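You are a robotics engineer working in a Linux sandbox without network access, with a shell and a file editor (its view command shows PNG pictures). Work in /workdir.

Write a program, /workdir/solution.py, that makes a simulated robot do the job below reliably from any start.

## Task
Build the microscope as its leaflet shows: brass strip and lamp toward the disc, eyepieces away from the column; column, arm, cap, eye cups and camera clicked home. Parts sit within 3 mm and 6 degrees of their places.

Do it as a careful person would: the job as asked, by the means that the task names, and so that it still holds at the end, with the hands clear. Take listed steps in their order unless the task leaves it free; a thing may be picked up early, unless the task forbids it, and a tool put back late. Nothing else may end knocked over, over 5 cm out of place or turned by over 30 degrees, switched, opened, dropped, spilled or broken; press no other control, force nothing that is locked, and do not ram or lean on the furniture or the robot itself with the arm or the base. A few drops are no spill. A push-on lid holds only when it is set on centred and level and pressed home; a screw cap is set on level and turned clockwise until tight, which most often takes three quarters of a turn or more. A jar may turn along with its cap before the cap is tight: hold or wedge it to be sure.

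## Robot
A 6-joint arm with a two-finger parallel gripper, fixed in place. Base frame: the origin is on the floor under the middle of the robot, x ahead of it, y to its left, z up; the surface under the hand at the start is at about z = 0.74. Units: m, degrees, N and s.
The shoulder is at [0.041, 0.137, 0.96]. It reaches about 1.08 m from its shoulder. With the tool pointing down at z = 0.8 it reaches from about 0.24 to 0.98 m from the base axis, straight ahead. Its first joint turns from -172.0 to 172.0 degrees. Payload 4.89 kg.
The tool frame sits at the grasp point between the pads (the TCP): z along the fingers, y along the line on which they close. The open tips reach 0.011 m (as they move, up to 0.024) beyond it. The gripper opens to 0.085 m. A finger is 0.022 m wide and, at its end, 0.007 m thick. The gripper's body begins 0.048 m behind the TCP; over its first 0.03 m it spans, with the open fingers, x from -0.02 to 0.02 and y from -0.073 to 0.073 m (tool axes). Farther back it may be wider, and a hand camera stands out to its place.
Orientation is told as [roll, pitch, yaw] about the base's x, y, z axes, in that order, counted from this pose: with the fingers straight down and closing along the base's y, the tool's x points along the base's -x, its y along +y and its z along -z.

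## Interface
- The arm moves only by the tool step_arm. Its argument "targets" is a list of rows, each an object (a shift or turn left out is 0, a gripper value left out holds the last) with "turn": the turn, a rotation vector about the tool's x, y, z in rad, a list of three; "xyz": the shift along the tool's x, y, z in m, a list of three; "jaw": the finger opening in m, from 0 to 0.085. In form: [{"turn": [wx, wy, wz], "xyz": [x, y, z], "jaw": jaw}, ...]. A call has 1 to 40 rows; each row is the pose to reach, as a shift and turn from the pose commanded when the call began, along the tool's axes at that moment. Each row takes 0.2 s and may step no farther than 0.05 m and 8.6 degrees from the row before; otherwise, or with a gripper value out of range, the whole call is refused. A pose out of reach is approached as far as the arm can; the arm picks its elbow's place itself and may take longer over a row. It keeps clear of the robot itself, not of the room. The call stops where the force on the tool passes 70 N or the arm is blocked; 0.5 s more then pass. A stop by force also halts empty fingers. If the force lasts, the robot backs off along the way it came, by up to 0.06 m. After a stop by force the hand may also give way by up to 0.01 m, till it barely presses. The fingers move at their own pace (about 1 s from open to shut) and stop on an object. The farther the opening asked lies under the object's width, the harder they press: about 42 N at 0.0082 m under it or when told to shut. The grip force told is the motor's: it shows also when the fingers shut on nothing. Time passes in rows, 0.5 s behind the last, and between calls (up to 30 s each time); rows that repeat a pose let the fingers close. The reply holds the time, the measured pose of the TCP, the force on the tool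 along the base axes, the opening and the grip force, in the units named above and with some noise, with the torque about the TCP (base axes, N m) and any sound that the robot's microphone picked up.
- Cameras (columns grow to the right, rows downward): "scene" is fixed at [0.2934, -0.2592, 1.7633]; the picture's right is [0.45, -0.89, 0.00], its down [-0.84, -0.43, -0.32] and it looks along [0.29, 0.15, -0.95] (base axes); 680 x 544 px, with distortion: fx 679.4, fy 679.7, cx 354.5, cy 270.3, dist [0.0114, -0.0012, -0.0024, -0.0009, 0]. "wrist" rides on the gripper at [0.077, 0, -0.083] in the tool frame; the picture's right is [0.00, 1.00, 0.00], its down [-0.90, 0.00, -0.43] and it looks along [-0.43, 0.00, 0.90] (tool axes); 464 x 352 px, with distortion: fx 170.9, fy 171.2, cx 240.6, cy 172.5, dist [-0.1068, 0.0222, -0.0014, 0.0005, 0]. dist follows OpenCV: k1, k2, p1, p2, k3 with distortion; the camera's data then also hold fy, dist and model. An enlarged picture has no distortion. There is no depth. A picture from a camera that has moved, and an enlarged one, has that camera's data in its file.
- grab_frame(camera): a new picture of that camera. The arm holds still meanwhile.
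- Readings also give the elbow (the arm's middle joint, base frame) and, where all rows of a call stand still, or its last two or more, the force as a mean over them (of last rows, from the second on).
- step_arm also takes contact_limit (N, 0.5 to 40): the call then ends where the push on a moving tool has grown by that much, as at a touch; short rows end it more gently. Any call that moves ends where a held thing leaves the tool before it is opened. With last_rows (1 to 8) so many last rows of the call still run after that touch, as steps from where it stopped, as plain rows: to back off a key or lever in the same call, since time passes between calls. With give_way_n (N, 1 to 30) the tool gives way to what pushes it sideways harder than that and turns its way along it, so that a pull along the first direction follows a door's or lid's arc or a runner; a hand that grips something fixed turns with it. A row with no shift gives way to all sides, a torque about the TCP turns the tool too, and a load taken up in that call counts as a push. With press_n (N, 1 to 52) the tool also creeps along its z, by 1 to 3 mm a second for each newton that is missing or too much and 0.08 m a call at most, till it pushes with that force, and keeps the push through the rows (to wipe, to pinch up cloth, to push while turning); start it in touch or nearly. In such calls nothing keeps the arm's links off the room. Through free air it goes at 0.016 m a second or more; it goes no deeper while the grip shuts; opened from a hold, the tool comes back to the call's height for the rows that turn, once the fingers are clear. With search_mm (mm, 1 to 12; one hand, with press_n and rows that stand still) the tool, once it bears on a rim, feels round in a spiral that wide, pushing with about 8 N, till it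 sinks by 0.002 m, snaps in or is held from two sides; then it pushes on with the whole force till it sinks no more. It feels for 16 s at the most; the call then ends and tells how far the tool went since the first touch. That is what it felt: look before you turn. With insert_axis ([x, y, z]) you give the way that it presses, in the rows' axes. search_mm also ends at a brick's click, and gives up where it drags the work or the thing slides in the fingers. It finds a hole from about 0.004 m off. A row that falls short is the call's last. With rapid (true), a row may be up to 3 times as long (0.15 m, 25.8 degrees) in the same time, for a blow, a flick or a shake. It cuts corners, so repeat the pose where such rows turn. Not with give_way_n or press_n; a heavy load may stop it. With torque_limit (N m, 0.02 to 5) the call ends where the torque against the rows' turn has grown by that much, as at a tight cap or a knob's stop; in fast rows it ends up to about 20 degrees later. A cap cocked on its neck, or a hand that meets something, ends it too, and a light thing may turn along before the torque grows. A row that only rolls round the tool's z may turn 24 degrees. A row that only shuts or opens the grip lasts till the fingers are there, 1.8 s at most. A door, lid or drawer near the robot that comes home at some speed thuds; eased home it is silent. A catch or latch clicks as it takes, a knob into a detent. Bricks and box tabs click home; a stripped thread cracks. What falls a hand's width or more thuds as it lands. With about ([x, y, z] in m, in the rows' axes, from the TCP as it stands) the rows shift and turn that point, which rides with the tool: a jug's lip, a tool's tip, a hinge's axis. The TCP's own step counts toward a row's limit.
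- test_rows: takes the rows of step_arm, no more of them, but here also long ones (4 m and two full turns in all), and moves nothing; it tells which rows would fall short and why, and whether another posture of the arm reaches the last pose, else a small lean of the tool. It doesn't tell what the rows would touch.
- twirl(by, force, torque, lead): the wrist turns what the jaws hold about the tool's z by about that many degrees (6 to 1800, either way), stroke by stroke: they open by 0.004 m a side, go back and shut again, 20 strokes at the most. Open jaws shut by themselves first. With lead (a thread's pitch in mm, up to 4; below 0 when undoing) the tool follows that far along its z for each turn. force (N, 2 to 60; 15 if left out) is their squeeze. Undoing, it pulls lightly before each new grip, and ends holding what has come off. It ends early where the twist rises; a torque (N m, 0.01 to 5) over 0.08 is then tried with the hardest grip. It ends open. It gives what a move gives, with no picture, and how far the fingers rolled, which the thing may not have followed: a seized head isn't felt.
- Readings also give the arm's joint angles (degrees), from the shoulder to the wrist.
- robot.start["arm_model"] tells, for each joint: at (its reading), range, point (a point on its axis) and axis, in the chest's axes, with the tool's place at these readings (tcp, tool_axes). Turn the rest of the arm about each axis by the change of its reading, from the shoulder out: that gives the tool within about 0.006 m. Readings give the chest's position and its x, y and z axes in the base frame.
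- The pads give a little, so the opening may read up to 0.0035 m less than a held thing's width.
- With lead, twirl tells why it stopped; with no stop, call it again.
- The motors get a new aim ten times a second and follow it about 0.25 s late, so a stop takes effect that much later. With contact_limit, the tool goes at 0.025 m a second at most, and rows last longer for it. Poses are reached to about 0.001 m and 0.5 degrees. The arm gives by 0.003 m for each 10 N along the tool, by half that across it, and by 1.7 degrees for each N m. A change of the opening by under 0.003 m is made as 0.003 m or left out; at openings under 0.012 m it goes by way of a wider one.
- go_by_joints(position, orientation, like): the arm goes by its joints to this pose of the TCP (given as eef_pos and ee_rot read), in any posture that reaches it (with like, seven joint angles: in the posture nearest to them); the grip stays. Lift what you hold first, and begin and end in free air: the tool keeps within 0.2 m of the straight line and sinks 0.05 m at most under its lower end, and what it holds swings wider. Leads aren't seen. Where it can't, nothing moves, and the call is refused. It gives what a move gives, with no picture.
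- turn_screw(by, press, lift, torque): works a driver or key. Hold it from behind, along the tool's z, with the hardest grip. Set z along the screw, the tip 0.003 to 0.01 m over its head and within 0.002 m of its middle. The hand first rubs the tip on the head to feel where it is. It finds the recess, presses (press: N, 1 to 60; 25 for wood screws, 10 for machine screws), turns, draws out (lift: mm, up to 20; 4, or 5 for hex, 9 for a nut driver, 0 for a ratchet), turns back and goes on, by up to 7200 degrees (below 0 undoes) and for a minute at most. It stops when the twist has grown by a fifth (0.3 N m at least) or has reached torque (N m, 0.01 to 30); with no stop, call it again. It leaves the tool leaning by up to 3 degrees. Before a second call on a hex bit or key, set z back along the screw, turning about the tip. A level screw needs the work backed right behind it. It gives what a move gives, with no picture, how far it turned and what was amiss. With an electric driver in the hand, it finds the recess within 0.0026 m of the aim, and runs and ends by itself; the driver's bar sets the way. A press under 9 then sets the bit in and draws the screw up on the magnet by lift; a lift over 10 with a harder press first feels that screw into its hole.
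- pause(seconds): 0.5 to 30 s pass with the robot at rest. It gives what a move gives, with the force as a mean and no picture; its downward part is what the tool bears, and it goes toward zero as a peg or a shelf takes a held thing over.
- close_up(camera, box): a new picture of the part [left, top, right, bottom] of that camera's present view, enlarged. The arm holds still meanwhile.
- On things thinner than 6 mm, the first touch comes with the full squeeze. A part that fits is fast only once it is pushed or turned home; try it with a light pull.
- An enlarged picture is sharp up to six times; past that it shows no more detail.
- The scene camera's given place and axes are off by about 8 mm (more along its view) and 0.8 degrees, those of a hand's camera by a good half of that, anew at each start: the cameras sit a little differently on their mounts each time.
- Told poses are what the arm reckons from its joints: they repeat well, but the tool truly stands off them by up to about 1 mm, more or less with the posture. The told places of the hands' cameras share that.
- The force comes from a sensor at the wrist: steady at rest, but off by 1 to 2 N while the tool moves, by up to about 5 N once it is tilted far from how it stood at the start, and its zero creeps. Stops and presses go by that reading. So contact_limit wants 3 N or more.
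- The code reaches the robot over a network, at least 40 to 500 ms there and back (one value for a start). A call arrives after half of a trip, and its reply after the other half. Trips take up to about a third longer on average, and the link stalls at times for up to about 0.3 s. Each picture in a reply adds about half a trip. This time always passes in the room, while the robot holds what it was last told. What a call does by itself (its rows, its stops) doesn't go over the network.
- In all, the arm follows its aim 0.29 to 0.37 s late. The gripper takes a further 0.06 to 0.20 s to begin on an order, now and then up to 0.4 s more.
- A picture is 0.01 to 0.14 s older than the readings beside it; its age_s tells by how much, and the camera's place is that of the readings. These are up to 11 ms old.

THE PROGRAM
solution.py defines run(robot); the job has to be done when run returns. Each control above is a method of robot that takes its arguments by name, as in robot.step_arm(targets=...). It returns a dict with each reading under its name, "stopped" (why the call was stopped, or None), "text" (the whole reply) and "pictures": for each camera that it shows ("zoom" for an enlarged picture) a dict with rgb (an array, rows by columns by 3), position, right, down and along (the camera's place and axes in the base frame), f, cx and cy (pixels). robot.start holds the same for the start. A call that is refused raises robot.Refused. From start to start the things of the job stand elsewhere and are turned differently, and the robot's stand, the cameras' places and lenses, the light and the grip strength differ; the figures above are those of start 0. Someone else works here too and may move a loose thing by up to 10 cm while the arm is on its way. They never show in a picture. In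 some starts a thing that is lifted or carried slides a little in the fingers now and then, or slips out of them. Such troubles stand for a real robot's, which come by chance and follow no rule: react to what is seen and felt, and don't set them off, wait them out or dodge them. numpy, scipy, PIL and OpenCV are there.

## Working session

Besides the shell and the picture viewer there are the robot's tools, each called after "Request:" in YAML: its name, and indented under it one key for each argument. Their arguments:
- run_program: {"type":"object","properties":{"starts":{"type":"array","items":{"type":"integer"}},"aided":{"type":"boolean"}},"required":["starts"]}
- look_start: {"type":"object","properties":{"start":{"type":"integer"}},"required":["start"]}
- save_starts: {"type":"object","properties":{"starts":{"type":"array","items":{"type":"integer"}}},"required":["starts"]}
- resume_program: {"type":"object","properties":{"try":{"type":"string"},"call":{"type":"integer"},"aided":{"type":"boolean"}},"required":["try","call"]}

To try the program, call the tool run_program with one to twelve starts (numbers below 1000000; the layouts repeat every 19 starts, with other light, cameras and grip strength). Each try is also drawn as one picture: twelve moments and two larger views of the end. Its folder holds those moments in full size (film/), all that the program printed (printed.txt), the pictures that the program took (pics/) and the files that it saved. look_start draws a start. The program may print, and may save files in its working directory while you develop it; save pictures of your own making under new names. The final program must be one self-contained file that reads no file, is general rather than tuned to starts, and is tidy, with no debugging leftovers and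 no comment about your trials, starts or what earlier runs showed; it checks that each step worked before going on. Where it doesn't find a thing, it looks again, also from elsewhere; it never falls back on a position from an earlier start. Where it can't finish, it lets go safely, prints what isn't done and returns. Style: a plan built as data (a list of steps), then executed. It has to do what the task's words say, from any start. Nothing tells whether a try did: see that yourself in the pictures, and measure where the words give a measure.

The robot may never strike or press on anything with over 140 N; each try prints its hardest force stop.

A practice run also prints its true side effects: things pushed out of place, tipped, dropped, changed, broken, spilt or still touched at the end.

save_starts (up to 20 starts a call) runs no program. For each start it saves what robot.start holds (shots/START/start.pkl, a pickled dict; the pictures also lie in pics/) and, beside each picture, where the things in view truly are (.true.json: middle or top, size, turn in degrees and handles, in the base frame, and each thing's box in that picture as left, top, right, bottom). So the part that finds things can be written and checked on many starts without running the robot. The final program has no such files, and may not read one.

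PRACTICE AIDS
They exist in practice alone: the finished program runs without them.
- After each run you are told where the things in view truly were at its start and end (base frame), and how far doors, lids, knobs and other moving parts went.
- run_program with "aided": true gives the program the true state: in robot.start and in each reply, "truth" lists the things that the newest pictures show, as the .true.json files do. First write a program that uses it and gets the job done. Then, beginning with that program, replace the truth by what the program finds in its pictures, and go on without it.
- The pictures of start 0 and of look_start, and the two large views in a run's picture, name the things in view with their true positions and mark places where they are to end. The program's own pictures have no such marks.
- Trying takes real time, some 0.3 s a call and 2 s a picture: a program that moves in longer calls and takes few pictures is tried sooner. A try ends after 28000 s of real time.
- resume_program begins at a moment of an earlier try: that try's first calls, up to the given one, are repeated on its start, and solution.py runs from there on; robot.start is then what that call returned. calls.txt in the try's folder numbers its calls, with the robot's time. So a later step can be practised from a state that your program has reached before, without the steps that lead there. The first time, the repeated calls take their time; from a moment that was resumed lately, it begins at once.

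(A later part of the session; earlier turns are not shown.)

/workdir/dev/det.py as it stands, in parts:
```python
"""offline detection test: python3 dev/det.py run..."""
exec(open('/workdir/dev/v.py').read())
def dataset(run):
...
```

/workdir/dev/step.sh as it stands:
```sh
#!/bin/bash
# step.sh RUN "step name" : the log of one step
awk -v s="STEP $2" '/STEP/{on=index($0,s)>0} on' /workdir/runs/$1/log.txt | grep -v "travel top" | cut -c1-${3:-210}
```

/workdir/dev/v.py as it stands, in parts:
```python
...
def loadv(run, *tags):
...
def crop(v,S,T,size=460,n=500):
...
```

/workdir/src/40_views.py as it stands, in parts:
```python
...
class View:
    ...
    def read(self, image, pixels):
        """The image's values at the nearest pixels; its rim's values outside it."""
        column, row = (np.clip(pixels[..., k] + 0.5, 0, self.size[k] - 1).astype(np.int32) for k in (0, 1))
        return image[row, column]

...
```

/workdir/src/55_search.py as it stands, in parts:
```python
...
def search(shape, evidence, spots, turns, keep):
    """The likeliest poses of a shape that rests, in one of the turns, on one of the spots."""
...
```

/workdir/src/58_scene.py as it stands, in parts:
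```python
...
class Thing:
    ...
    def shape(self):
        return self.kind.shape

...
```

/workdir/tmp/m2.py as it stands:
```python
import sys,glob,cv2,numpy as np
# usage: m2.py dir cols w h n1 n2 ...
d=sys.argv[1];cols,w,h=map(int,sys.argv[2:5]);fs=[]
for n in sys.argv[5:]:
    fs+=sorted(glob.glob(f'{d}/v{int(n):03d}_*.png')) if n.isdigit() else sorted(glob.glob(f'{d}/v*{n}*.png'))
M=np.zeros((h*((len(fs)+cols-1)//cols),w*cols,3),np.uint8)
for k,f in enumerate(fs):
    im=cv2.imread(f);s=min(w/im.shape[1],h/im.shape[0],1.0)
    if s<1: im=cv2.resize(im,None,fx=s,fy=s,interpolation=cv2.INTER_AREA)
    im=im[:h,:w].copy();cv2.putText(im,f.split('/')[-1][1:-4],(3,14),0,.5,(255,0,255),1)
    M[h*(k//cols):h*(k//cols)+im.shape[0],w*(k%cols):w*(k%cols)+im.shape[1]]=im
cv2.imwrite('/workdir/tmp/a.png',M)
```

View /workdir/tmp/a.png

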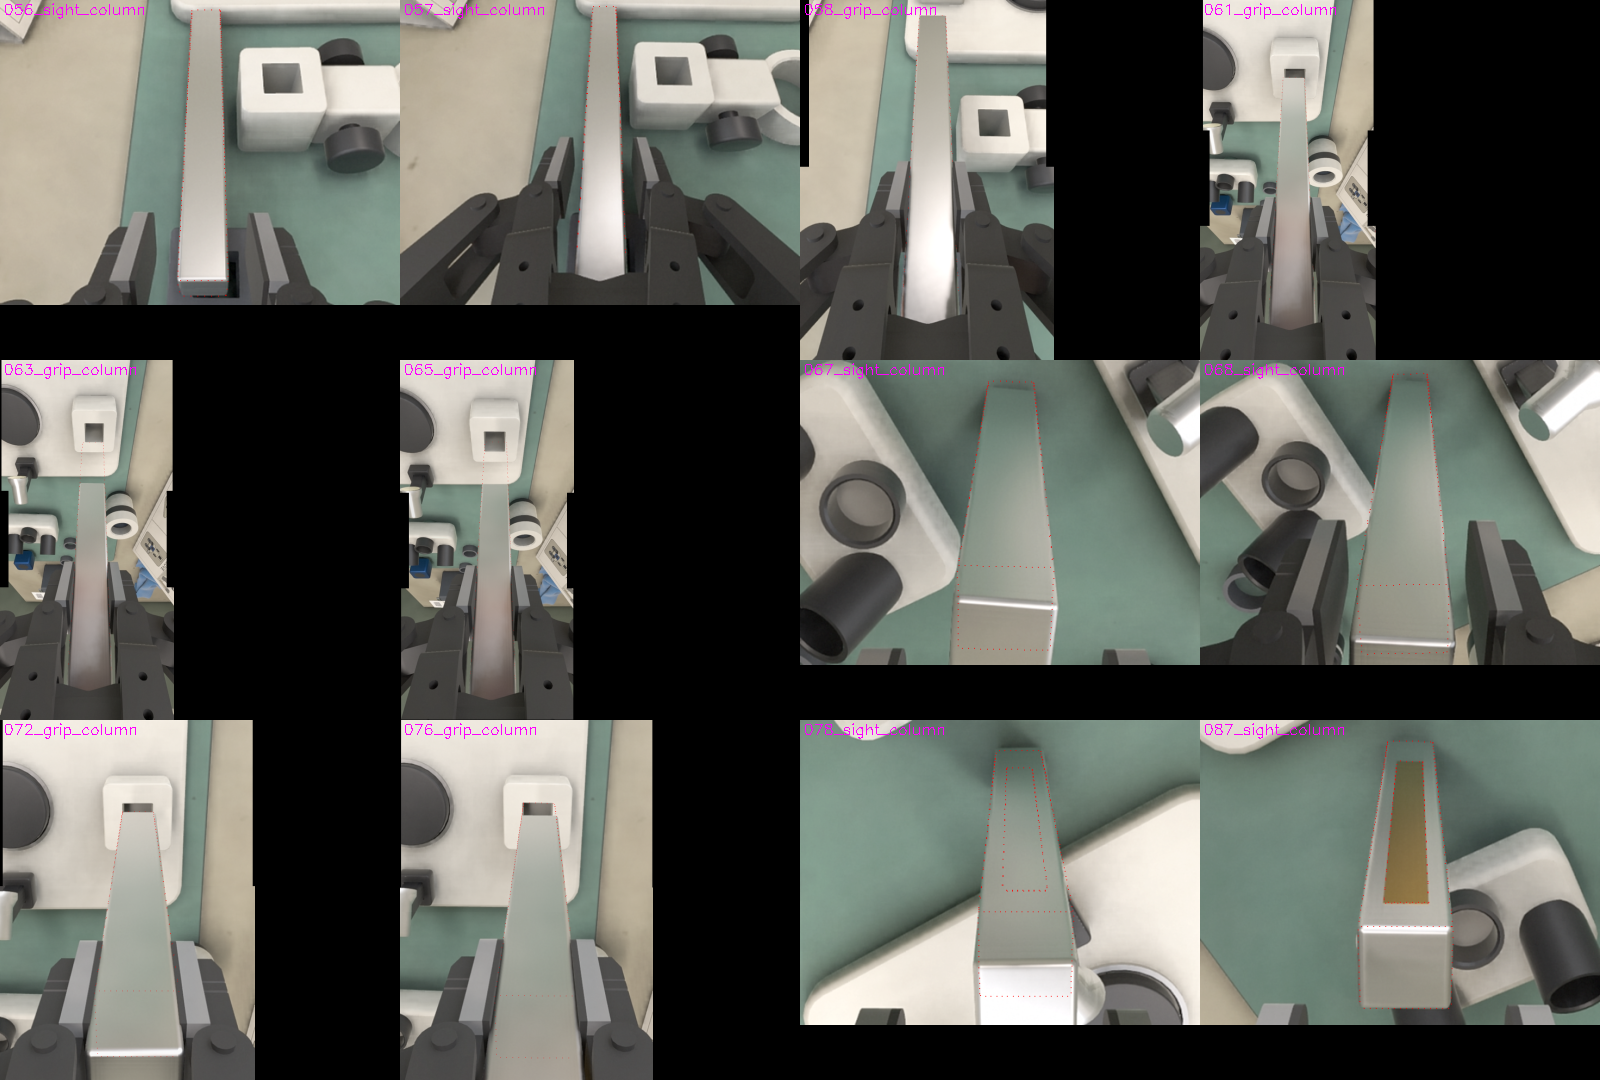

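```bash
cd /workdir && sed -n 472,700p runs/021_start8/log.txt | grep -v "travel top" | grep -v "find camera\|find eye cup exp" | cut -c1-200 | awk 'NR<32 || NR>58' | grep -v "refit near" | head -70; ls runs/021_start8 | grep "^v" | sed -n '150,260p' | grep -v survey | tr '\n' ' '
```

```text
[1408.3] STEP left eyepiece 479
[1408.3]   plan 0.67 direct True started False grasp [-0.    0.   46.19] [-0. -0. -1.] 0.03 pick [ 0.  0. -1.] put [ 0.5  -0.   -0.87] [-0.84  0.26 -0.48]
[1427.3]   shut width 30.0 of 30.0 force 38.0 [-0.6 -0.8  0.3] miss [-0.38 0.4  0.26][-0.22 -0.28 0.09]
[1436.8] DROP eyepiece 14 16 [ 597.51  -27.53 1004.91]
[1438.8]       >> heard: thud [ 0.8 -1.2 -1.8]
[1440.7] MISHAP the eyepiece slipped out of the fingers
[1462.2]    find eyepiece expected [0.66 0.36 0.35] [ 731.43 -359.69  769.  ]
[1462.2]    find eyepiece expected [-0.03 -0.06 -0.16] [612.74   3.64 951.81]
[1462.2]    find eyepiece standing [0.54 0.54 0.28] [511.66 -24.3  768.84]
[1462.2]    find eyepiece tipped [0.54 0.54 0.54] [511.62 -24.25 768.83]
[1462.2]   plan 0.67 direct True started False grasp [-0.    0.   46.19] [-0.  0. -1.] 0.03 pick [ 0. -0. -1.] put [ 0.5  -0.   -0.87] [-0.84  0.26 -0.48]
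[1507.9]   shut width 30.0 of 30.0 force 37.4 [ 0.3 -0.6 -0.7] miss [-0.19 -0.2  0.33][-0.35 -0.04 -0.18]
[1516.3] DROP eyepiece 9 17 [ 687.05 -249.25 1003.62]
[1518.5]       >> heard: thud [ 0.  -0.7 -1.2]
[1520.4] MISHAP the eyepiece slipped out of the fingers
[1539.9]    find eyepiece expected [-0.06 -0.07 -0.15] [609.     1.35 962.82]
[1539.9]    find eyepiece expected [0.54 0.28 0.28] [511.74 -24.08 768.88]
[1539.9]    find eyepiece standing [0.32 0.32 0.29] [ 813.73 -296.53  760.99]
[1539.9]    find eyepiece tipped [0.65 0.4  0.35] [ 819.37 -302.7   755.22]
[1539.9]   plan 8.35 direct False started False grasp [ 0.    9.1  12.24] [-0.   -0.5   0.87] 0.03 pick [ 0.46 -0.1  -0.88] put [-0.43 -0.75 -0.5 ] [-0.25 -0.43  0.87]
[1586.5]   shut width 29.6 of 30.0 force 37.6 [ 0.7 -1.3 -1.3] miss [ 0.26 -0.3  0.14][ 0.07 -0.25 0.1 ]
[1812.9]    find eyepiece expected [0.65 0.28 0.27] [ 819.66 -303.5   754.62]
[1812.9] MISHAP the eyepiece cannot be reached
[1865.5]    find eyepiece expected [0.65 0.29 0.28] [ 819.56 -303.05  755.06]
[1865.5] MISHAP the eyepiece cannot be reached
[1918.0]    find eyepiece expected [0.64 0.3  0.27] [ 819.49 -302.96  755.25]
[1918.0] MISHAP the eyepiece cannot be reached
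[1970.2]    find eyepiece expected [0.65 0.31 0.3 ] [ 819.37 -302.58  755.17]
[1970.2] MISHAP the eyepiece cannot be reached
[2022.9]    find eyepiece expected [0.64 0.32 0.3 ] [ 819.2  -302.91  755.57]
[2022.9]   plan 8.72 direct False started False grasp [-5.23 19.51 31.  ] [ 0.26 -0.97 -0.  ] 0.03 pick [ 0.26 -0.   -0.97] put [-0.22  0.13 -0.97] [-0.59 -0.8   0.03]
[2064.3]   shut width 30.0 of 30.0 force 38.2 [-0.6 -1.4 -1. ] miss [-0.2  0.14 -0.67][-0.22 0.16 0.29]
[2088.2]   plan 3.06 direct True started False grasp [ 0.   10.1  48.49] [ 0.   -0.5  -0.87] 0.03 pick [-0.52 -0.71 -0.48] put [ 0.01 -0.13 -0.99] [ 0.98  0.22 -0.01]
[2102.9]   shut width 29.6 of 30.0 force 37.5 [ 0.8 -3.2 -1. ] miss [ 0.42 -0.47 0.13][-0.05 -0.06 0.11]
[2129.6]   over: left 28.3 of 20 [ 0.37 0.18 28.28][ 0.11 -0.18 -0.32] F [ 1.14 -1.61 -0.43] w 29.6
[2134.5]   slide: left 4.3 of 20 [ 0.2 -0.62 4.27][-0.32 0.07 0.18] F [ 0.92 -2.43 -1.09] w 29.6
[2137.0]   bottom: left -0.1 of 20 [-0.1 -0.45 -0.17][-0.32 0.07 0.18] F [ 1.37 -2.33  0.06] w 29.6
[2137.0]   checked: left -0.0 of 20 [-0.1 -0.25 -0.03][-0.11 0.19 0.28] F [ 1.37 -2.33  0.06] w 29.6
[2142.8]   misfit [ 0.81  0.79 -0.25  0.19  0.  ] in foot frame [-1.58 -0.3 -0.41][ 0.14 0.03 -0.74]
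[2142.8] STEP left eye cup 1050
[2142.8]   plan 0.52 direct True started False grasp [-0.    0.   25.93] [-0. -0. -1.] 0.033 pick [ 0.  0. -1.] put [ 0.5  -0.01 -0.87] [-0.83  0.27 -0.48]
[2161.2]   shut width 32.9 of 33.0 force 38.0 [-0.8 -1.  -0.6] miss [-0.22 -0.27 -0.2 ][-0.09 0.03 -0.28]
[2170.4] DROP eye cup 12 17 [ 622.39 -136.34 1012.51]
[2172.6]       >> heard: thud [ 0.2 -1.6 -1.7]
[2174.4] MISHAP the eye cup slipped out of the fingers
[2195.3]    find eye cup standing [0.67 0.26 0.06] [ 632.33 -174.74  754.86]
[2195.3]   plan 0.52 direct True started False grasp [-0.    0.   25.93] [ 0.  0. -1.] 0.033 pick [-0. -0. -1.] put [ 0.5  -0.01 -0.87] [-0.83  0.27 -0.48]
[2220.7]   shut width 32.9 of 33.0 force 38.1 [-0.7 -0.9 -0.7] miss [ 0.15 -0.42 -0.01][ 0.31 0.03 -0.07]
[2239.2]   over: left 11.3 of 4 [ 0.53 0.32 11.34][-0.05 0.36 0.07] F [-0.46 -1.42 -1.57] w 32.9
[2242.3]   caught: left 0.2 of 4 [-0.06 -0.17 0.16][-0.07 -0.1 -0.05] F [-1.29 -1.42 -1.57] w 32.9
[2244.1]   bottom: left 0.1 of 4 [-0.17 -0.04 0.13][-0.07 -0.1 -0.05] F [-0.73 -1.25 -1.51] w 32.9
[2246.8]   press: left -1.9 of 4 [ 0.76 -0.06 -1.9 ][-0.21 -0.26 -0.11] F [-1.33  1.85 19.38] w 32.9
[2249.6]   press: left -14.2 of 4 [ 1.68  0.01 -14.18][-0.34 -0.3 -0.1 ] F [-0.63 -0.49 19.34] w 32.9
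[2252.3]   press: left -39.4 of 4 [ 1.77  0.37 -39.36][-0.17 -0.4 -0.1 ] F [-0.31  0.37 17.32] w 32.9
[2256.1]   checked: left -39.7 of 4 [ 1.5  0.44 -39.66][ 0.01 -0.37 -0.03] F [ 2.12 -1.68  0.87] w 31.1
[2260.0] MISHAP the eye cup did not go home
[2262.2]     SLID 0.41 [ 5.4 -0.69 2.17][-0.14 30.12 -0.73]
[2262.2] MISHAP the eye cup is not in the fingers as it should be
[2278.2]   plan 0.53 direct True started False grasp [-0.    0.   25.93] [ 0.  0. -1.] 0.033 pick [ 0. -0. -1.] put [ 0.5  -0.01 -0.87] [-0.83  0.27 -0.48]
[2281.3] MISHAP the eye cup is no longer where it was
v150_sight_binocular_head.png v151_sight_binocular_head.png v152_grip_binocular_head.png v153_grip_binocular_head.png v154_seat_head.png v155_grip_binocular_head.png v156_seat_head.png v157_grip_binocular_head.png v158_seat_head.png v159_grip_binocular_head.png v160_done_head.png v161_sight_eyepiece.png v162_sight_eyepiece.png v163_grip_eyepiece.png v168_sight_eyepiece.png v169_sight_eyepiece.png v170_grip_eyepiece.png v175_sight_eyepiece.png v176_sight_eyepiece.png v177_grip_eyepiece.png v178_sight_eyepiece.png v179_sight_eyepiece.png v180_grip_eyepiece.png v181_grip_eyepiece.png v182_seat_left_eyepiece.png v183_grip_eyepiece.png v184_seat_left_eyepiece.png v185_grip_eyepiece.png v186_done_left_eyepiece.png v215_sight_eyepiece.png v216_sight_eyepiece.png v217_grip_eyepiece.png v218_sight_eyepiece.png v219_sight_eyepiece.png v220_grip_eyepiece.png v221_grip_eyepiece.png v222_seat_right_eyepiece.png v223_grip_eyepiece.png v224_seat_right_eyepiece.png v225_grip_eyepiece.png v226_done_right_eyepiece.png v227_sight_eye_cup.png v228_sight_eye_cup.png v229_grip_eye_cup.png v234_sight_eye_cup.png v235_sight_eye_cup.png v236_grip_eye_cup.png v237_grip_eye_cup.png v238_seat_left_eye_cup.png v239_grip_eye_cup.png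 v240_seat_left_eye_cup.png v241_grip_eye_cup.png v242_sight_eye_cup.png v251_sight_eye_cup.png v252_sight_eye_cup.png v253_grip_eye_cup.png 
```

```bash
cd /workdir && python3 tmp/m2.py runs/021_start8 4 400 330 234 235 239 240 241 242 186 226 175 178 215 218; sed -n 514,543p runs/021_start8/log.txt | grep -v "travel top" | grep -v "find camera\|find eye cup exp" | cut -c1-200
```

```text
[1539.9]    find eyepiece standing [0.32 0.32 0.29] [ 813.73 -296.53  760.99]
[1539.9]    find eyepiece tipped [0.65 0.4  0.35] [ 819.37 -302.7   755.22]
[1539.9]   plan 8.35 direct False started False grasp [ 0.    9.1  12.24] [-0.   -0.5   0.87] 0.03 pick [ 0.46 -0.1  -0.88] put [-0.43 -0.75 -0.5 ] [-0.25 -0.43  0.87]
[1577.5]     refit near 0.79 [ 0.28 -0.18 -0.34][-0.57 -2.31 -1.52] far 0.79 [ 0.39 -0.2 -0.44][-0.66 -2.24 -6.4 ]
[1583.3]     refit near 0.79 [-0.3  0.09 0.29][-0.09 -0.16 1.11] far 0.80 [-0.35 0.1  0.34][-0.1 -0.21 2.84]
[1586.5]   shut width 29.6 of 30.0 force 37.6 [ 0.7 -1.3 -1.3] miss [ 0.26 -0.3  0.14][ 0.07 -0.25 0.1 ]
[1589.7]     refit near 0.75 [-0.05 0.12 -0.19][-0.79 -0.16 -0.74] far 0.53 [1.85 0.23 1.85][-2.32 15.18 0.12]
[1606.5]   plan 3.19 direct True started False grasp [ 0.   14.28 45.28] [-0.   -0.71 -0.71] 0.03 pick [ 0.36  0.61 -0.71] put [-0.26  0.   -0.97] [-0.97  0.    0.26]
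[1613.6]     refit near 0.77 [-0.23 -0.17 0.08][0.34 0.72 0.14] far 0.60 [ 0.5  1.32 -2.04][-3.01 3.88 0.44]
[1619.5]     refit near 0.74 [ 0.04 0.27 -0.03][0.4 0.61 0.01] far 0.40 [-1.64 -3.57 -0.49][-3.97 4.54 -1.39]
[1622.7]   shut width 29.6 of 30.0 force 37.8 [ 0.6 -1.1 -1.1] miss [0.56 0.09 0.15][ 0.12 -0.25 0.09]
[1625.8]     refit near 0.77 [ 0.  -0.27 0.47][-0.46 0.71 0.64] far 0.77 [ 0.  -0.22 0.4 ][-0.53 0.59 0.5 ]
[1633.5]     refit near 0.79 [ 0.09 0.06 -0.08][-0.27 0.15 -0.13] far 0.75 [-0.02 -0.06 -0.97][-1.  -1.67 1.18]
[1633.5]     refit near 0.75 [ 0.12 -0.03 -0.43][ 0.18 0.04 -0.03] far 0.77 [ 0.2  0.05 -0.77][ 0.22 -0.04 -0.04]
[1638.7]     refit near 0.82 [-0.09 0.02 0. ][-0.04 -0.26 -0.07] far 0.82 [-0.1 -0.04 0. ][-0.03 -0.32 0.2 ]
[1638.7]     refit near 0.67 [ 0.1 -0.12 -0.39][ 0.22 0.01 -0.09] far 0.70 [ 0.12 -0.08 -0.57][ 0.26 0.  -0.1 ]
[1642.1]   over: left 28.2 of 20 [-0.2  0.16 28.2 ][-0.18 0.18 0.31] F [ 0.3  -1.18 -1.05] w 29.6
[1646.9]   slide: left 4.8 of 20 [0.36 0.06 4.81][-0.08 -0.18 -0.14] F [ 0.6  -1.46 -0.54] w 29.6
[1649.7]   bottom: left -0.5 of 20 [ 0.25 0.54 -0.55][-0.18 -0.11 -0.21] F [ 0.6  -1.19  0.34] w 29.6
[1649.7]     refit near 0.82 [ 0.07 -0.03 0.05][-0.12 0.3  0.42] far 0.82 [ 0.08 -0.06 0.06][-0.27 0.34 0.72]
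[1649.7]   checked: left -0.5 of 20 [ 0.28 0.59 -0.61][-0.47 -0.33 -0.6 ] F [ 0.6  -1.19  0.34] w 29.6
[1656.4]     refit near 0.76 [ 0.09 0.49 -0.49][ 0.17 -0.12 -0.06] far 0.76 [ 0.12 0.49 -0.57][ 0.28 -0.19 -0.44]
[1656.4]     refit near 0.77 [ 0.15 0.5 -0.62][ 0.37 -0.3 -0.18] far 0.77 [ 0.18 0.53 -0.62][ 0.46 -0.42 -0.25]
[1656.4]   misfit [ 0.76  0.5  -0.49  0.21  0.  ] in foot frame [-1.79 1.12 0.37][ 0.17 -0.07 -0.49]
[1656.4] STEP right eyepiece 695
```

View /workdir/tmp/a.png

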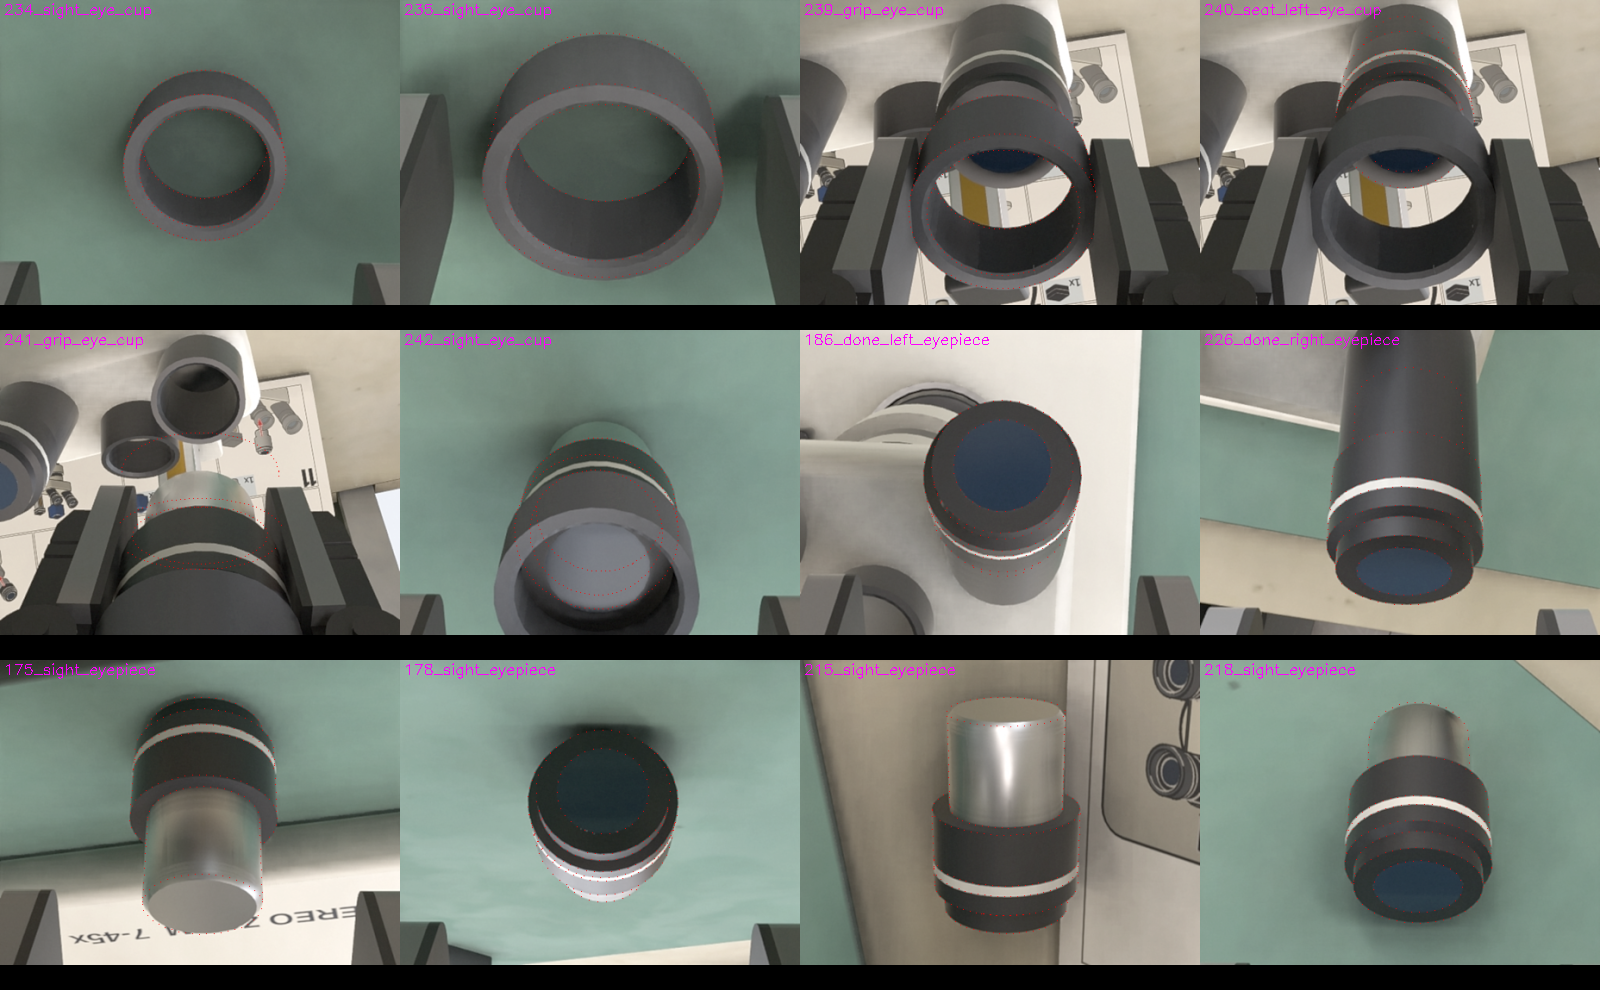

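```bash
cd /workdir && ls runs/021_start16 | grep "sight_eye_cup\|sight_sleeve\|sight_stage" | tr '\n' ' '; echo; ls runs/021_start8 | grep "sight_sleeve\|sight_stage" | tr '\n' ' '; cat tmp/m2.py; cat > tmp/c1.py <<'E'
import sys
exec(open('/workdir/dev/v.py').read())
ims=[]
for a in sys.argv[2:]:
    run,n=a.split(':')
    v=loadv(run,'v%03d_'%int(n))[0];S=globals()[v.items[0][0]];S=getattr(S,'shape',S)
    im=crop(v,S,v.items[0][1],390,0);o=np.zeros((400,400,3),np.uint8);o[:im.shape[0],:im.shape[1]]=im[:400,:400]
    cv2.putText(o,a,(2,14),0,.5,(255,0,255),1);ims.append(o)
c=int(sys.argv[1])
while len(ims)%c: ims.append(np.zeros_like(ims[0]))
cv2.imwrite('/workdir/tmp/a.png',np.vstack([np.hstack(ims[i:i+c]) for i in range(0,len(ims),c)])[...,::-1])
E
grep -h "eye cup" runs/021_start16/printed.txt; dev/step.sh 021_start16 "right eye cup" | grep -v refit | cut -c1-170
```

```text
v013_sight_stage_disc.png v014_sight_stage_disc.png v068_sight_sleeve.png v069_sight_sleeve.png v075_sight_sleeve.png v076_sight_sleeve.png v143_sight_eye_cup.png v144_sight_eye_cup.png v154_sight_eye_cup.png v155_sight_eye_cup.png v162_sight_eye_cup.png v163_sight_eye_cup.png v173_sight_eye_cup.png v174_sight_eye_cup.png v175_sight_eye_cup.png 
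v009_sight_stage_disc.png v010_sight_stage_disc.png v020_sight_stage_disc.png v021_sight_stage_disc.png v095_sight_sleeve.png v096_sight_sleeve.png v102_sight_sleeve.png v103_sight_sleeve.png import sys,glob,cv2,numpy as np
# usage: m2.py dir cols w h n1 n2 ...
d=sys.argv[1];cols,w,h=map(int,sys.argv[2:5]);fs=[]
for n in sys.argv[5:]:
    fs+=sorted(glob.glob(f'{d}/v{int(n):03d}_*.png')) if n.isdigit() else sorted(glob.glob(f'{d}/v*{n}*.png'))
M=np.zeros((h*((len(fs)+cols-1)//cols),w*cols,3),np.uint8)
for k,f in enumerate(fs):
    im=cv2.imread(f);s=min(w/im.shape[1],h/im.shape[0],1.0)
    if s<1: im=cv2.resize(im,None,fx=s,fy=s,interpolation=cv2.INTER_AREA)
    im=im[:h,:w].copy();cv2.putText(im,f.split('/')[-1][1:-4],(3,14),0,.5,(255,0,255),1)
    M[h*(k//cols):h*(k//cols)+im.shape[0],w*(k%cols):w*(k%cols)+im.shape[1]]=im
cv2.imwrite('/workdir/tmp/a.png',M)
left eye cup: the eye cup slipped out of the fingers
right eye cup: the eye cup did not go home
right eye cup: the eye cup did not go home
right eye cup: the eye cup has shifted
[1010.1] STEP right eye cup 443
[1010.1]   plan 4.65 direct True started False grasp [ 0.   15.52 -0.96] [ 0.   -0.87  0.5 ] 0.033 pick [ 0.46  0.28 -0.84] put [-0.5  -0.   -0.87] [-0.87 -0.01  0.5 ]
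[1033.2]   shut width 32.8 of 33.0 force 28.7 [ 0.2  0.1 -1.4] miss [-0.57 -0.56 0.18][ 0.21 -0.17 0.16]
[1050.0]   over: left 12.2 of 4 [ -0.44 -0.63 -12.17][ 0.17 0.15 -0.06] F [-0.59  0.27 -1.69] w 32.8
[1052.6]   caught: left 0.5 of 4 [-0.13 0.82 -0.48][ 0.17 0.15 -0.06] F [-0.59 -0.07 -1.89] w 32.8
[1053.9]   bottom: left 0.5 of 4 [-0.13 0.82 -0.48][ 0.17 0.15 -0.06] F [-0.49 -0.07 -1.89] w 32.8
[1056.5]   press: left -0.4 of 4 [-0.54 1.47 0.59][ 0.57 0.05 -0.23] F [ -1.98   1.18 -21.49] w 32.8
[1058.7]   press: left -1.9 of 4 [-1.25 1.82 2.17][ 0.97 0.05 -0.4 ] F [ -4.02  -0.04 -29.24] w 32.8
[1061.0]   press: left -6.5 of 4 [-1.69 2.61 6.79][ 1.07 0.15 -0.4 ] F [ -4.89  -0.4  -33.03] w 32.8
[1064.0]   checked: left -5.5 of 4 [-0.07 1.27 5.55][ 0.27 -0.06 -0.23] F [-1.99 -0.08 -1.9 ] w 32.8
[1066.1] MISHAP the eye cup did not go home
[1075.6]   over: left 12.7 of 4 [ 0.44 -0.12 -12.76][-0.14 -0.2  0.03] F [-0.69  0.29 -1.91] w 32.8
[1078.4]   caught: left 0.3 of 4 [ 0.06 0.38 -0.23][0.35 0.11 0.2 ] F [-0.49  0.09 -1.57] w 32.8
[1079.6]   bottom: left 0.2 of 4 [ 0.06 0.28 -0.06][0.35 0.11 0.2 ] F [-0.39 -0.23 -1.41] w 32.8
[1081.9]   press: left -0.5 of 4 [-0.25 0.99 0.7 ][ 0.65 0.47 -0.23] F [ -0.78   0.57 -19.41] w 32.8
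[1084.2]   press: left -0.7 of 4 [-0.56 1.51 1. ][ 0.95 0.42 -0.31] F [ -2.42  -0.04 -29.  ] w 32.8
[1086.5]   press: left -11.2 of 4 [-1.42 1.46 11.48][ 0.86 0.12 -0.31] F [ -3.56   1.19 -24.95] w 32.8
[1088.0]   checked: left -11.1 of 4 [-1.02 1.39 11.2 ][ 0.26 0.01 -0.14] F [-2.58  1.09 -4.34] w 32.8
[1090.5] MISHAP the eye cup did not go home
[1103.7]   plan 3.70 direct True started False grasp [-0.   12.68 20.68] [-0.   -0.71 -0.71] 0.033 pick [-0.71  0.   -0.71] put [-0.26 -0.   -0.97] [-0.97 -0.01  0.26]
[1113.4] MISHAP the eye cup has shifted
[1113.4]   plan 4.17 direct True started False grasp [ 0.   12.68 20.68] [ 0.   -0.71 -0.71] 0.033 pick [-0.71 -0.03 -0.7 ] put [-0.17 -0.35 -0.92] [ 0.88  0.36 -0.31]
[1129.4]   shut width 32.8 of 33.0 force 28.9 [-1.  -0.3  1.8] miss [ 0.12 -0.07 -0.53][-0.17 -0.04 -0.01]
[1147.6]   over: left 12.0 of 4 [ 0.51 -0.01 11.95][-0.25 0.  -0.24] F [-0.99  0.7   0.97] w 32.8
[1150.0]   caught: left 1.8 of 4 [0.06 0.69 1.8 ][ 0.13 -0.1  0.27] F [-0.19  1.46  1.4 ] w 32.8
[1151.4]   bottom: left 1.5 of 4 [0.08 0.92 1.56][ 0.13 -0.1  0.27] F [-0.46  1.03  2.73] w 32.8
[1153.7]       >> heard: snap [-9.3 -2.1 17.3]
[1153.7]   press: left -0.4 of 4 [ 1.1  1.64 -0.47][-0.19 -0.22 0.38] F [ 2.   -0.5  19.65] w 32.8
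[1156.6]   checked: left -0.0 of 4 [0.73 1.01 0.06][ 0.32 -0.14 0.23] F [-0.21  3.02  2.71] w 32.8
[1160.0]   misfit [0.85 1.78 0.25 0.84 0.  ] in foot frame [-0.57 2.87 -0.31][0.05 1.07 0.52]
```

```bash
cd /workdir && python3 tmp/c1.py 4 021_start8:228 021_start8:235 021_start16:144 021_start16:163 021_start16:174 021_start16:175 021_start8:96 021_start8:103 021_start16:69 021_start16:76 021_start8:10 021_start8:21
```

```text
(no output)
```

View /workdir/tmp/a.png

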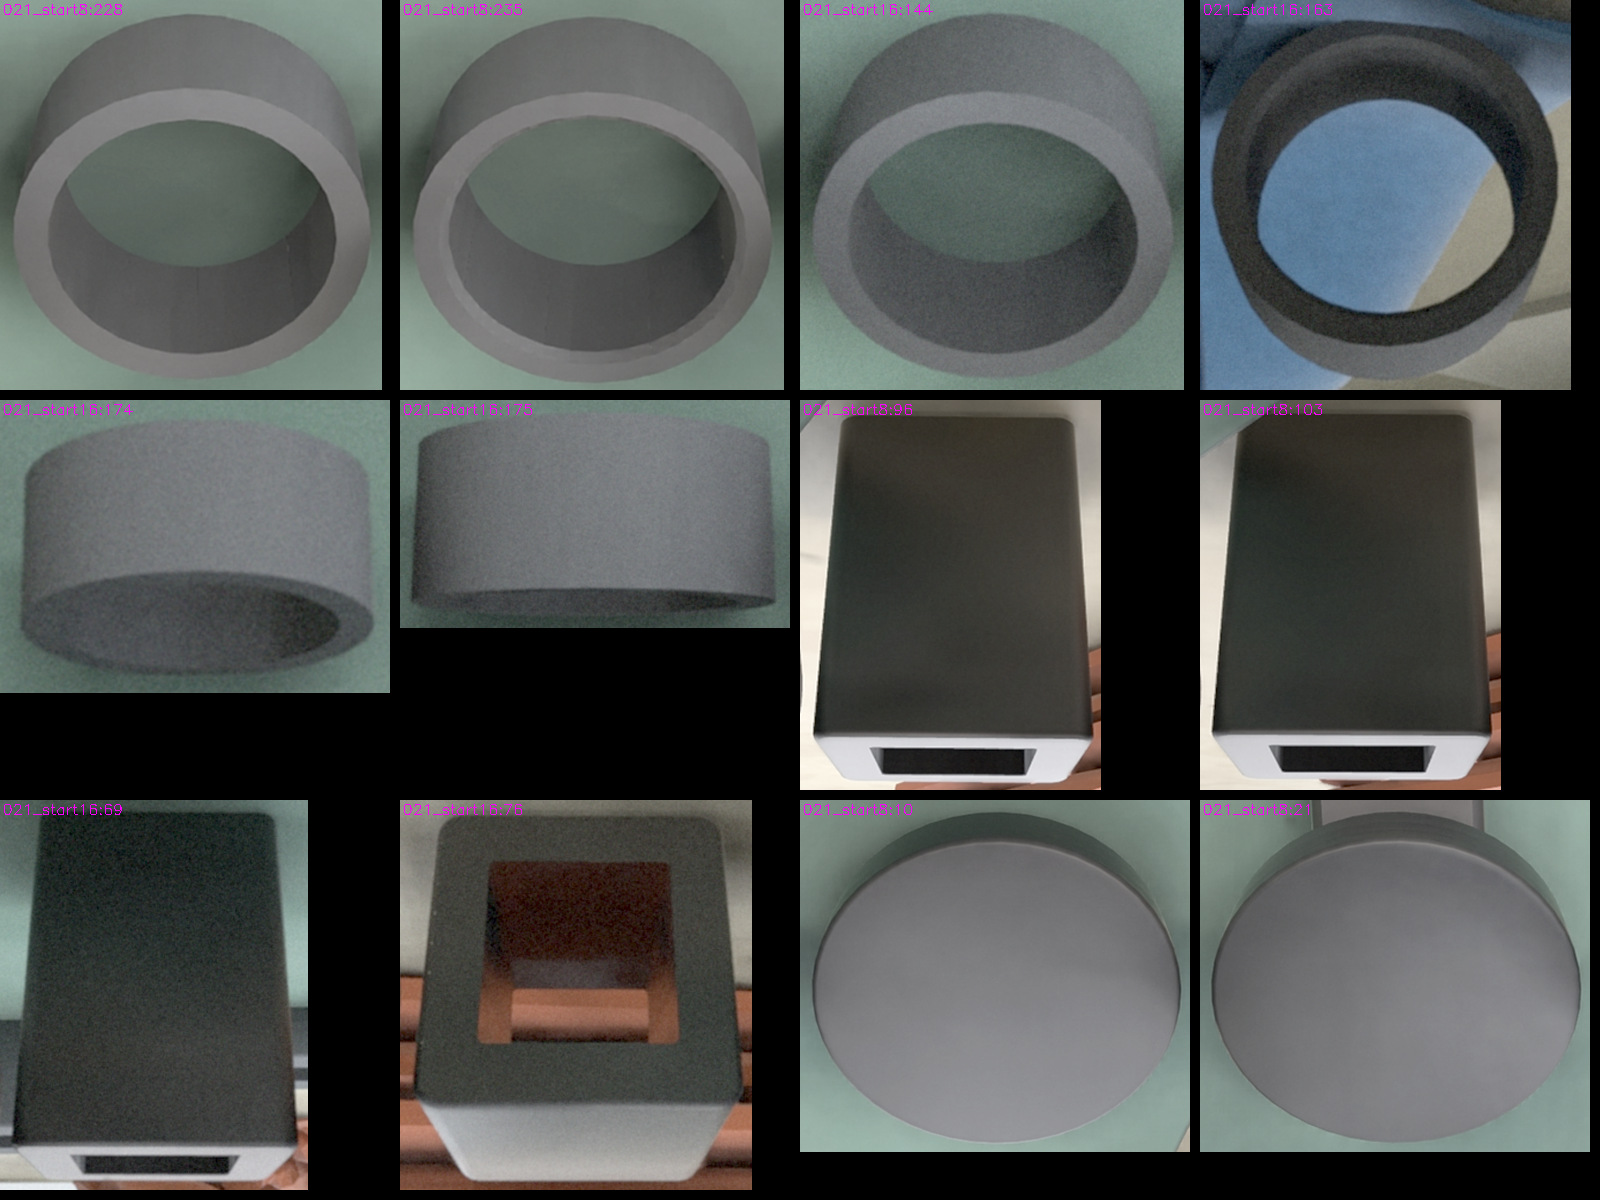

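```bash
cd /workdir && dev/step.sh 021_start16 "lamp" | grep -v "   find" | cut -c1-190 | head -64; python3 - <<'E'
import glob,re,collections
res=collections.defaultdict(list)
for f in sorted(glob.glob('/workdir/runs/0[12]*/log.txt')):
    step=None;n=0;heard=False
    for l in open(f):
        if 'STEP' in l: step=' '.join(l.split('STEP ')[1].split()[:-1]);n=0;heard=False
        if ' over:' in l: n=0;heard=False
        if 'heard: snap' in l or 'heard: click' in l: heard=True
        if ' press:' in l:
            n+=1
            if heard:
                m=re.search(r'left (\S+)',l);F=re.search(r'F \[(.*?)\]',l).group(1).split()
                res[step].append((n,float(m.group(1)),abs(float(F[2]))));heard=False
import numpy as np
for k,v in res.items():
    v=np.array(v);print(k,len(v),'presses',np.bincount(v[:,0].astype(int)),'left',np.percentile(v[:,1],[0,10,50,100]),'F',np.percentile(v[:,2],[0,50,100]))
E
```

```text
[ 149.2] STEP lamp 111
[ 149.2]   plan 2.26 direct True started False grasp [14.44  0.   72.62] [-0.5  -0.   -0.87] 0.018 pick [ 0.13 -0.48 -0.87] put [-0.    0.5  -0.87] [-0.    0.87  0.5 ]
[ 157.8]     refit near 0.62 [-0.18 -0.06 -0.69][ 0.13 0.02 -0.83] far 0.65 [ 0.69 -0.84 -2.78][-1.15 -3.25 -1.2 ]
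[ 162.2]     refit near 0.67 [-0.  -0.1 -0.43][0.04 0.02 0.19] far 0.66 [ 0.56 -0.5 -0.9 ][-0.95 -2.08 0.12]
[ 164.3]   shut width 18.1 of 18.0 force 27.9 [0.2 1.8 0.2] miss [ 0.67 -0.36 0.13][-0.28 -0.23 -0.06]
[ 167.1]     refit near 0.81 [ 0.07 -0.37 0.08][-0.26 0.67 0.66] far 0.57 [-0.43 0.2 14.1 ][ 0.49 14.92 2.59]
[ 178.6]     refit near 0.80 [ 0.07 -0.02 0.02][0.01 0.09 0.06] far 0.55 [ 3.72 0.49 10.1 ][ 0.48 18.84 -3.14]
[ 178.6]     refit near 0.87 [ 0.24 0.34 -0.17][0.22 0.06 0. ] far 0.87 [ 0.25 0.32 -0.13][0.26 0.08 0.01]
[ 182.2]     refit near 0.68 [-0.01 0.03 -0.16][-0.03 -0.08 0.08] far 0.55 [-6.6 -0.43 17.54][ 1.9  4.31 -2.08]
[ 182.2]     refit near 0.81 [ 0.22 0.19 -0.07][0.21 0.08 0.01] far 0.83 [0.25 0.16 0.14][0.36 0.19 0.01]
[ 184.8]   over: left 22.0 of 14 [ 0.39 -0.79 21.91][ 0.18 0.37 -0.01] F [ 1.3 -0.3 -0.9] w 18.1
[ 187.1]   caught: left 13.7 of 14 [-0.  0.41 13.71][-0.25 0.07 0.04] F [ 1.  -0.8 -0.4] w 18.1
[ 204.3]       >> the tool went since the first touch: [-0.0028, 0.0004, -0.001] [-0.1 -3.   6.5]
[ 204.3]   search: left 12.0 of 14 [-0.3 -2.39 12.11][-0.16 -0.33 0.59] F [ 3.  -0.1  6.5] w 17.6
[ 206.9]   slide: left 12.5 of 14 [-0.6 -2.29 12.51][ 0.01 -0.03 -0.31] F [ 1.  -1.1  0.4] w 17.6
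[ 208.1]   slide: left 12.5 of 14 [-0.3 -2.29 12.51][ 0.01 0.07 -0.31] F [ 1.7 -0.9  1. ] w 17.6
[ 209.2]   slide: left 12.5 of 14 [-0.1 -2.09 12.51][ 0.01 0.07 -0.31] F [ 1.6 -0.5  0.8] w 17.6
[ 210.4]   slide: left 12.6 of 14 [ 0.3 -2.19 12.51][ 0.1  0.27 -0.36] F [ 1.5 -1.2  0.5] w 17.6
[ 211.6]   bottom: left 12.6 of 14 [ 0.4 -2.19 12.51][ 0.1  0.37 -0.36] F [ 0.9 -1.1 -0.8] w 17.6
[ 213.9]   press: left 12.1 of 14 [ 0.8 -2.39 11.91][ 0.27 0.57 -0.36] F [ 1.09 -1.9   9.9 ] w 17.6
[ 216.9]     refit near 0.75 [ 0.65 -0.03 -0.38][ 0.14 0.8 -0.45] far 0.51 [4.3 0.28 9.03][ 0.65 18.81 -0.24]
[ 216.9]   checked: left 12.9 of 14 [ 0.66 -2.45 12.62][0.28 1.08 0.15] F [ 1.4 -0.5  1.9] w 17.6
[ 219.6] MISHAP the lamp did not go home
[ 221.1]     refit near 0.80 [ 0.16 -0.01 -0.03][0.02 0.11 0.02] far 0.55 [3.55 0.82 9.69][ 1.05 17.93 -2.25]
[ 221.1]     refit near 0.87 [-0.02 0.24 0. ][ 0.16 0.01 -0. ] far 0.87 [-0.01 0.22 0.18][ 0.27 0.02 -0. ]
[ 224.6]     refit near 0.70 [-0.06 0.02 -0.04][-0.02 -0.01 -0.01] far 0.57 [-6.91 -0.11 16.82][ 1.5  2.71 -5.41]
[ 224.6]     refit near 0.83 [-0.02 0.16 0.05][0.17 0.05 0.01] far 0.82 [-0.  0.16 0.25][0.26 0.14 0.02]
[ 227.1]   over: left 21.6 of 14 [-0.13 -0.01 21.56][0.28 0.28 0.03] F [ 1.1 -0.3 -1. ] w 17.6
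[ 229.2]   caught: left 13.7 of 14 [-0.23 0.19 13.66][-0.07 0.08 0.03] F [ 1.2 -0.4 -0.1] w 17.6
[ 246.4]       >> the tool went since the first touch: [-0.0024, -0.001, -0.0008] [-2.5 -2.1  9.5]
[ 246.4]   search: left 12.2 of 14 [ 1.37 -2.61 12.27][ 0.2 -0.12 0.48] F [ 2.09 -2.5   9.5 ] w 17.6
[ 249.1]   slide: left 12.3 of 14 [ 0.77 -2.61 12.36][ 0.11 -0.12 -0.87] F [ 1.4 -1.1  0.7] w 17.6
[ 250.2]   slide: left 12.5 of 14 [ 1.07 -2.61 12.57][ 0.11 -0.12 -0.87] F [ 1.7 -0.6 -0.1] w 17.6
[ 251.3]   slide: left 12.5 of 14 [ 1.27 -2.71 12.57][ 0.11 -0.12 -0.87] F [ 1.5 -0.6  0. ] w 17.6
[ 252.4]   slide: left 12.4 of 14 [ 1.57 -2.71 12.47][ 0.11 -0.12 -0.87] F [ 1.7 -0.8  0.6] w 17.6
[ 253.6]   bottom: left 12.5 of 14 [ 1.77 -2.71 12.47][ 0.02 -0.02 -0.82] F [ 1.2 -0.8 -0.2] w 17.6
[ 255.9]   press: left 12.1 of 14 [ 1.97 -2.81 12.07][ 0.28 0.27 -0.87] F [ 0.19 -1.1  10.4 ] w 17.6
[ 257.4]     refit near 0.72 [ 0.72 -0.03 -0.3 ][ 0.07 1.1 -0.1 ] far 0.53 [4.06 0.37 8.49][ 0.61 17.81 -0.52]
[ 257.4]   checked: left 12.9 of 14 [ 1.8 -2.6 12.55][ 0.19 1.08 -0.8 ] F [ 1.2 -1.5  4.6] w 17.6
[ 260.5] MISHAP the lamp did not go home
[ 272.7]   plan 0.19 direct True started False grasp [ 6.    0.   74.88] [-0.  0. -1.] 0.018 pick [ 0.  0. -1.] put [-0.  0. -1.] [-0.  1.  0.]
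[ 275.1]     refit near 0.24 [ 0.36 -0.27 0.05][-0.13 -0.08 -0.5 ] far 0.25 [-0.34 0.48 0.9 ][ 1.36 -2.15 -7.03]
[ 275.1] MISHAP the lamp is no longer where it was
[ 287.0]     refit near 0.74 [0.02 0.49 0.02][ 0.  -0.  0.08] far 0.74 [0.02 0.49 0.02][ 0.  -0.  0.08]
[ 329.6]   plan 1.20 direct True started False grasp [ 6.   -0.   74.88] [ 0. -0. -1.] 0.018 pick [ 0.  0. -1.] put [-0.  0. -1.] [-0.  1.  0.]
[ 363.4]     refit near 0.74 [ 0.28 -0.52 -0.55][ 0.11 -0.07 -0.92] far 0.69 [-0.2 -0.18 -0.13][ 0.79 0.77 -0.89]
[ 367.9]     refit near 0.73 [0.25 0.44 0.13][-0.36 0.1  1.78] far 0.70 [ 0.62 0.2 -0.97][-0.01 0.03 2.26]
[ 370.1]   shut width 18.1 of 18.0 force 29.0 [-0.2 -0.1  0. ] miss [ 0.16 -0.92 0.24][-0.04 0.01 -0.3 ]
[ 372.6]     refit near 0.83 [ 0.02 -0.66 -0.23][-1.23 -0.07 1.51] far 0.83 [ 0.03 -0.66 -0.26][-1.24 -0.08 1.5 ]
[ 377.0]     refit near 0.77 [0.2 0.18 0.09][-0.43 0.41 -0.01] far 0.57 [1.53 0.2 1.75][0.42 4.73 0.35]
[ 377.0]     refit near 0.76 [ 0.15 -0.  -0.22][0.04 0.44 0.03] far 0.76 [ 0.17 -0.  -0.13][0.06 0.54 0.03]
[ 380.9]     refit near 0.81 [-0.18 0.04 -0.02][-0.14 -0.39 -0.21] far 0.50 [ 3.25 -0.15 2.98][-0.34 10.57 0.76]
[ 380.9]     refit near 0.70 [ 0.3 -0.05 0.06][-0.02 0.49 -0.02] far 0.71 [ 0.3 -0.05 0.23][-0.04 0.59 -0.03]
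[ 383.9]   over: left 22.6 of 14 [ 0.59 0.21 22.66][-0.01 -0.09 -0.1 ] F [-0.3 -0.2 -0.2] w 18.1
[ 387.5]   slide: left 5.3 of 14 [-0.1  0.11 5.36][-0.01 -0.09 -0.1 ] F [-0.3 -0.3  0.2] w 18.1
[ 389.6]   bottom: left 0.7 of 14 [0.01 0.41 0.76][-0.01 -0.09 -0.1 ] F [-0.5 -0.6  0.7] w 18.1
[ 389.6]     refit near 0.78 [ 0.  0.01 -0.01][-0.01 -0.04 0. ] far 0.61 [-2.35 -0.07 3.77][ 1.39 -1.08 1.18]
[ 389.6]   checked: left 0.8 of 14 [-0.02 0.42 0.78][ 0.  -0.13 -0.1 ] F [-0.5 -0.6  0.7] w 18.1
[ 394.3]     refit near 0.70 [-0.48 0.36 0.51][-0.04 0.07 0.64] far 0.66 [-0.62 0.59 0.74][-0.06 0.2 -0.9 ]
[ 394.3]     refit near 0.71 [-0.71 0.33 0.83][-0.17 0.32 0.54] far 0.53 [-1.26 1.74 4.01][ 3.22 -6.06 0.96]
[ 394.3]   misfit [0.7  0.6  0.51 0.08 0.64] in foot frame [-0.52 0.37 0.51][-0.04 0.07 0.64]
column 28 presses [ 0 28] left [-7.3  -5.25 -1.6  12.6 ] F [23.7 29.8 31.4]
focus arm 29 presses [ 0 29] left [-4.   -2.22  0.5   1.9 ] F [25.1 28.3 30.7]
column cap 28 presses [ 0 28] left [-1.2  -0.2   0.45  1.1 ] F [23.2 24.6 26.5]
left eye cup 22 presses [ 0 22] left [-1.3  -0.89 -0.45  1.8 ] F [17.98  20.215 22.21 ]
right eye cup 22 presses [ 0 22] left [-1.   -0.6  -0.25  1.5 ] F [18.74 20.21 21.65]
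camera 20 presses [ 0 20] left [-0.3 -0.2  0.   0.6] F [22.3  24.2  26.14]
```

```bash
cd /workdir && ls runs/021_start16 | grep "lamp" | tr '\n' ' '; cat > tmp/c2.py <<'E'
import sys
exec(open('/workdir/dev/v.py').read())
ims=[]
for a in sys.argv[2:]:
    run,n=a.split(':')
    v=loadv(run,'v%03d_'%int(n))[0];S=globals()[v.items[0][0]];S=getattr(S,'shape',S)
    im=crop(v,S,v.items[0][1],390,600);o=np.zeros((400,400,3),np.uint8);o[:im.shape[0],:im.shape[1]]=im[:400,:400]
    cv2.putText(o,v.tag,(2,14),0,.5,(255,0,255),1);ims.append(o)
c=int(sys.argv[1])
while len(ims)%c: ims.append(np.zeros_like(ims[0]))
cv2.imwrite('/workdir/tmp/a.png',np.vstack([np.hstack(ims[i:i+c]) for i in range(0,len(ims),c)])[...,::-1])
E
python3 tmp/m2.py runs/021_start16 4 400 400 22 23 24 27 28 29 35 41 42 43 46 48
```

```text
v022_sight_lamp.png v023_sight_lamp.png v024_grip_lamp.png v025_grip_lamp.png v026_seat_lamp.png v027_grip_lamp.png v028_seat_lamp.png v029_grip_lamp.png v030_grip_lamp.png v031_seat_lamp.png v032_grip_lamp.png v033_seat_lamp.png v034_grip_lamp.png v035_sight_lamp.png v044_sight_lamp.png v045_sight_lamp.png v046_grip_lamp.png v047_grip_lamp.png v048_seat_lamp.png v049_grip_lamp.png v050_seat_lamp.png v051_grip_lamp.png v052_done_lamp.png 
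```

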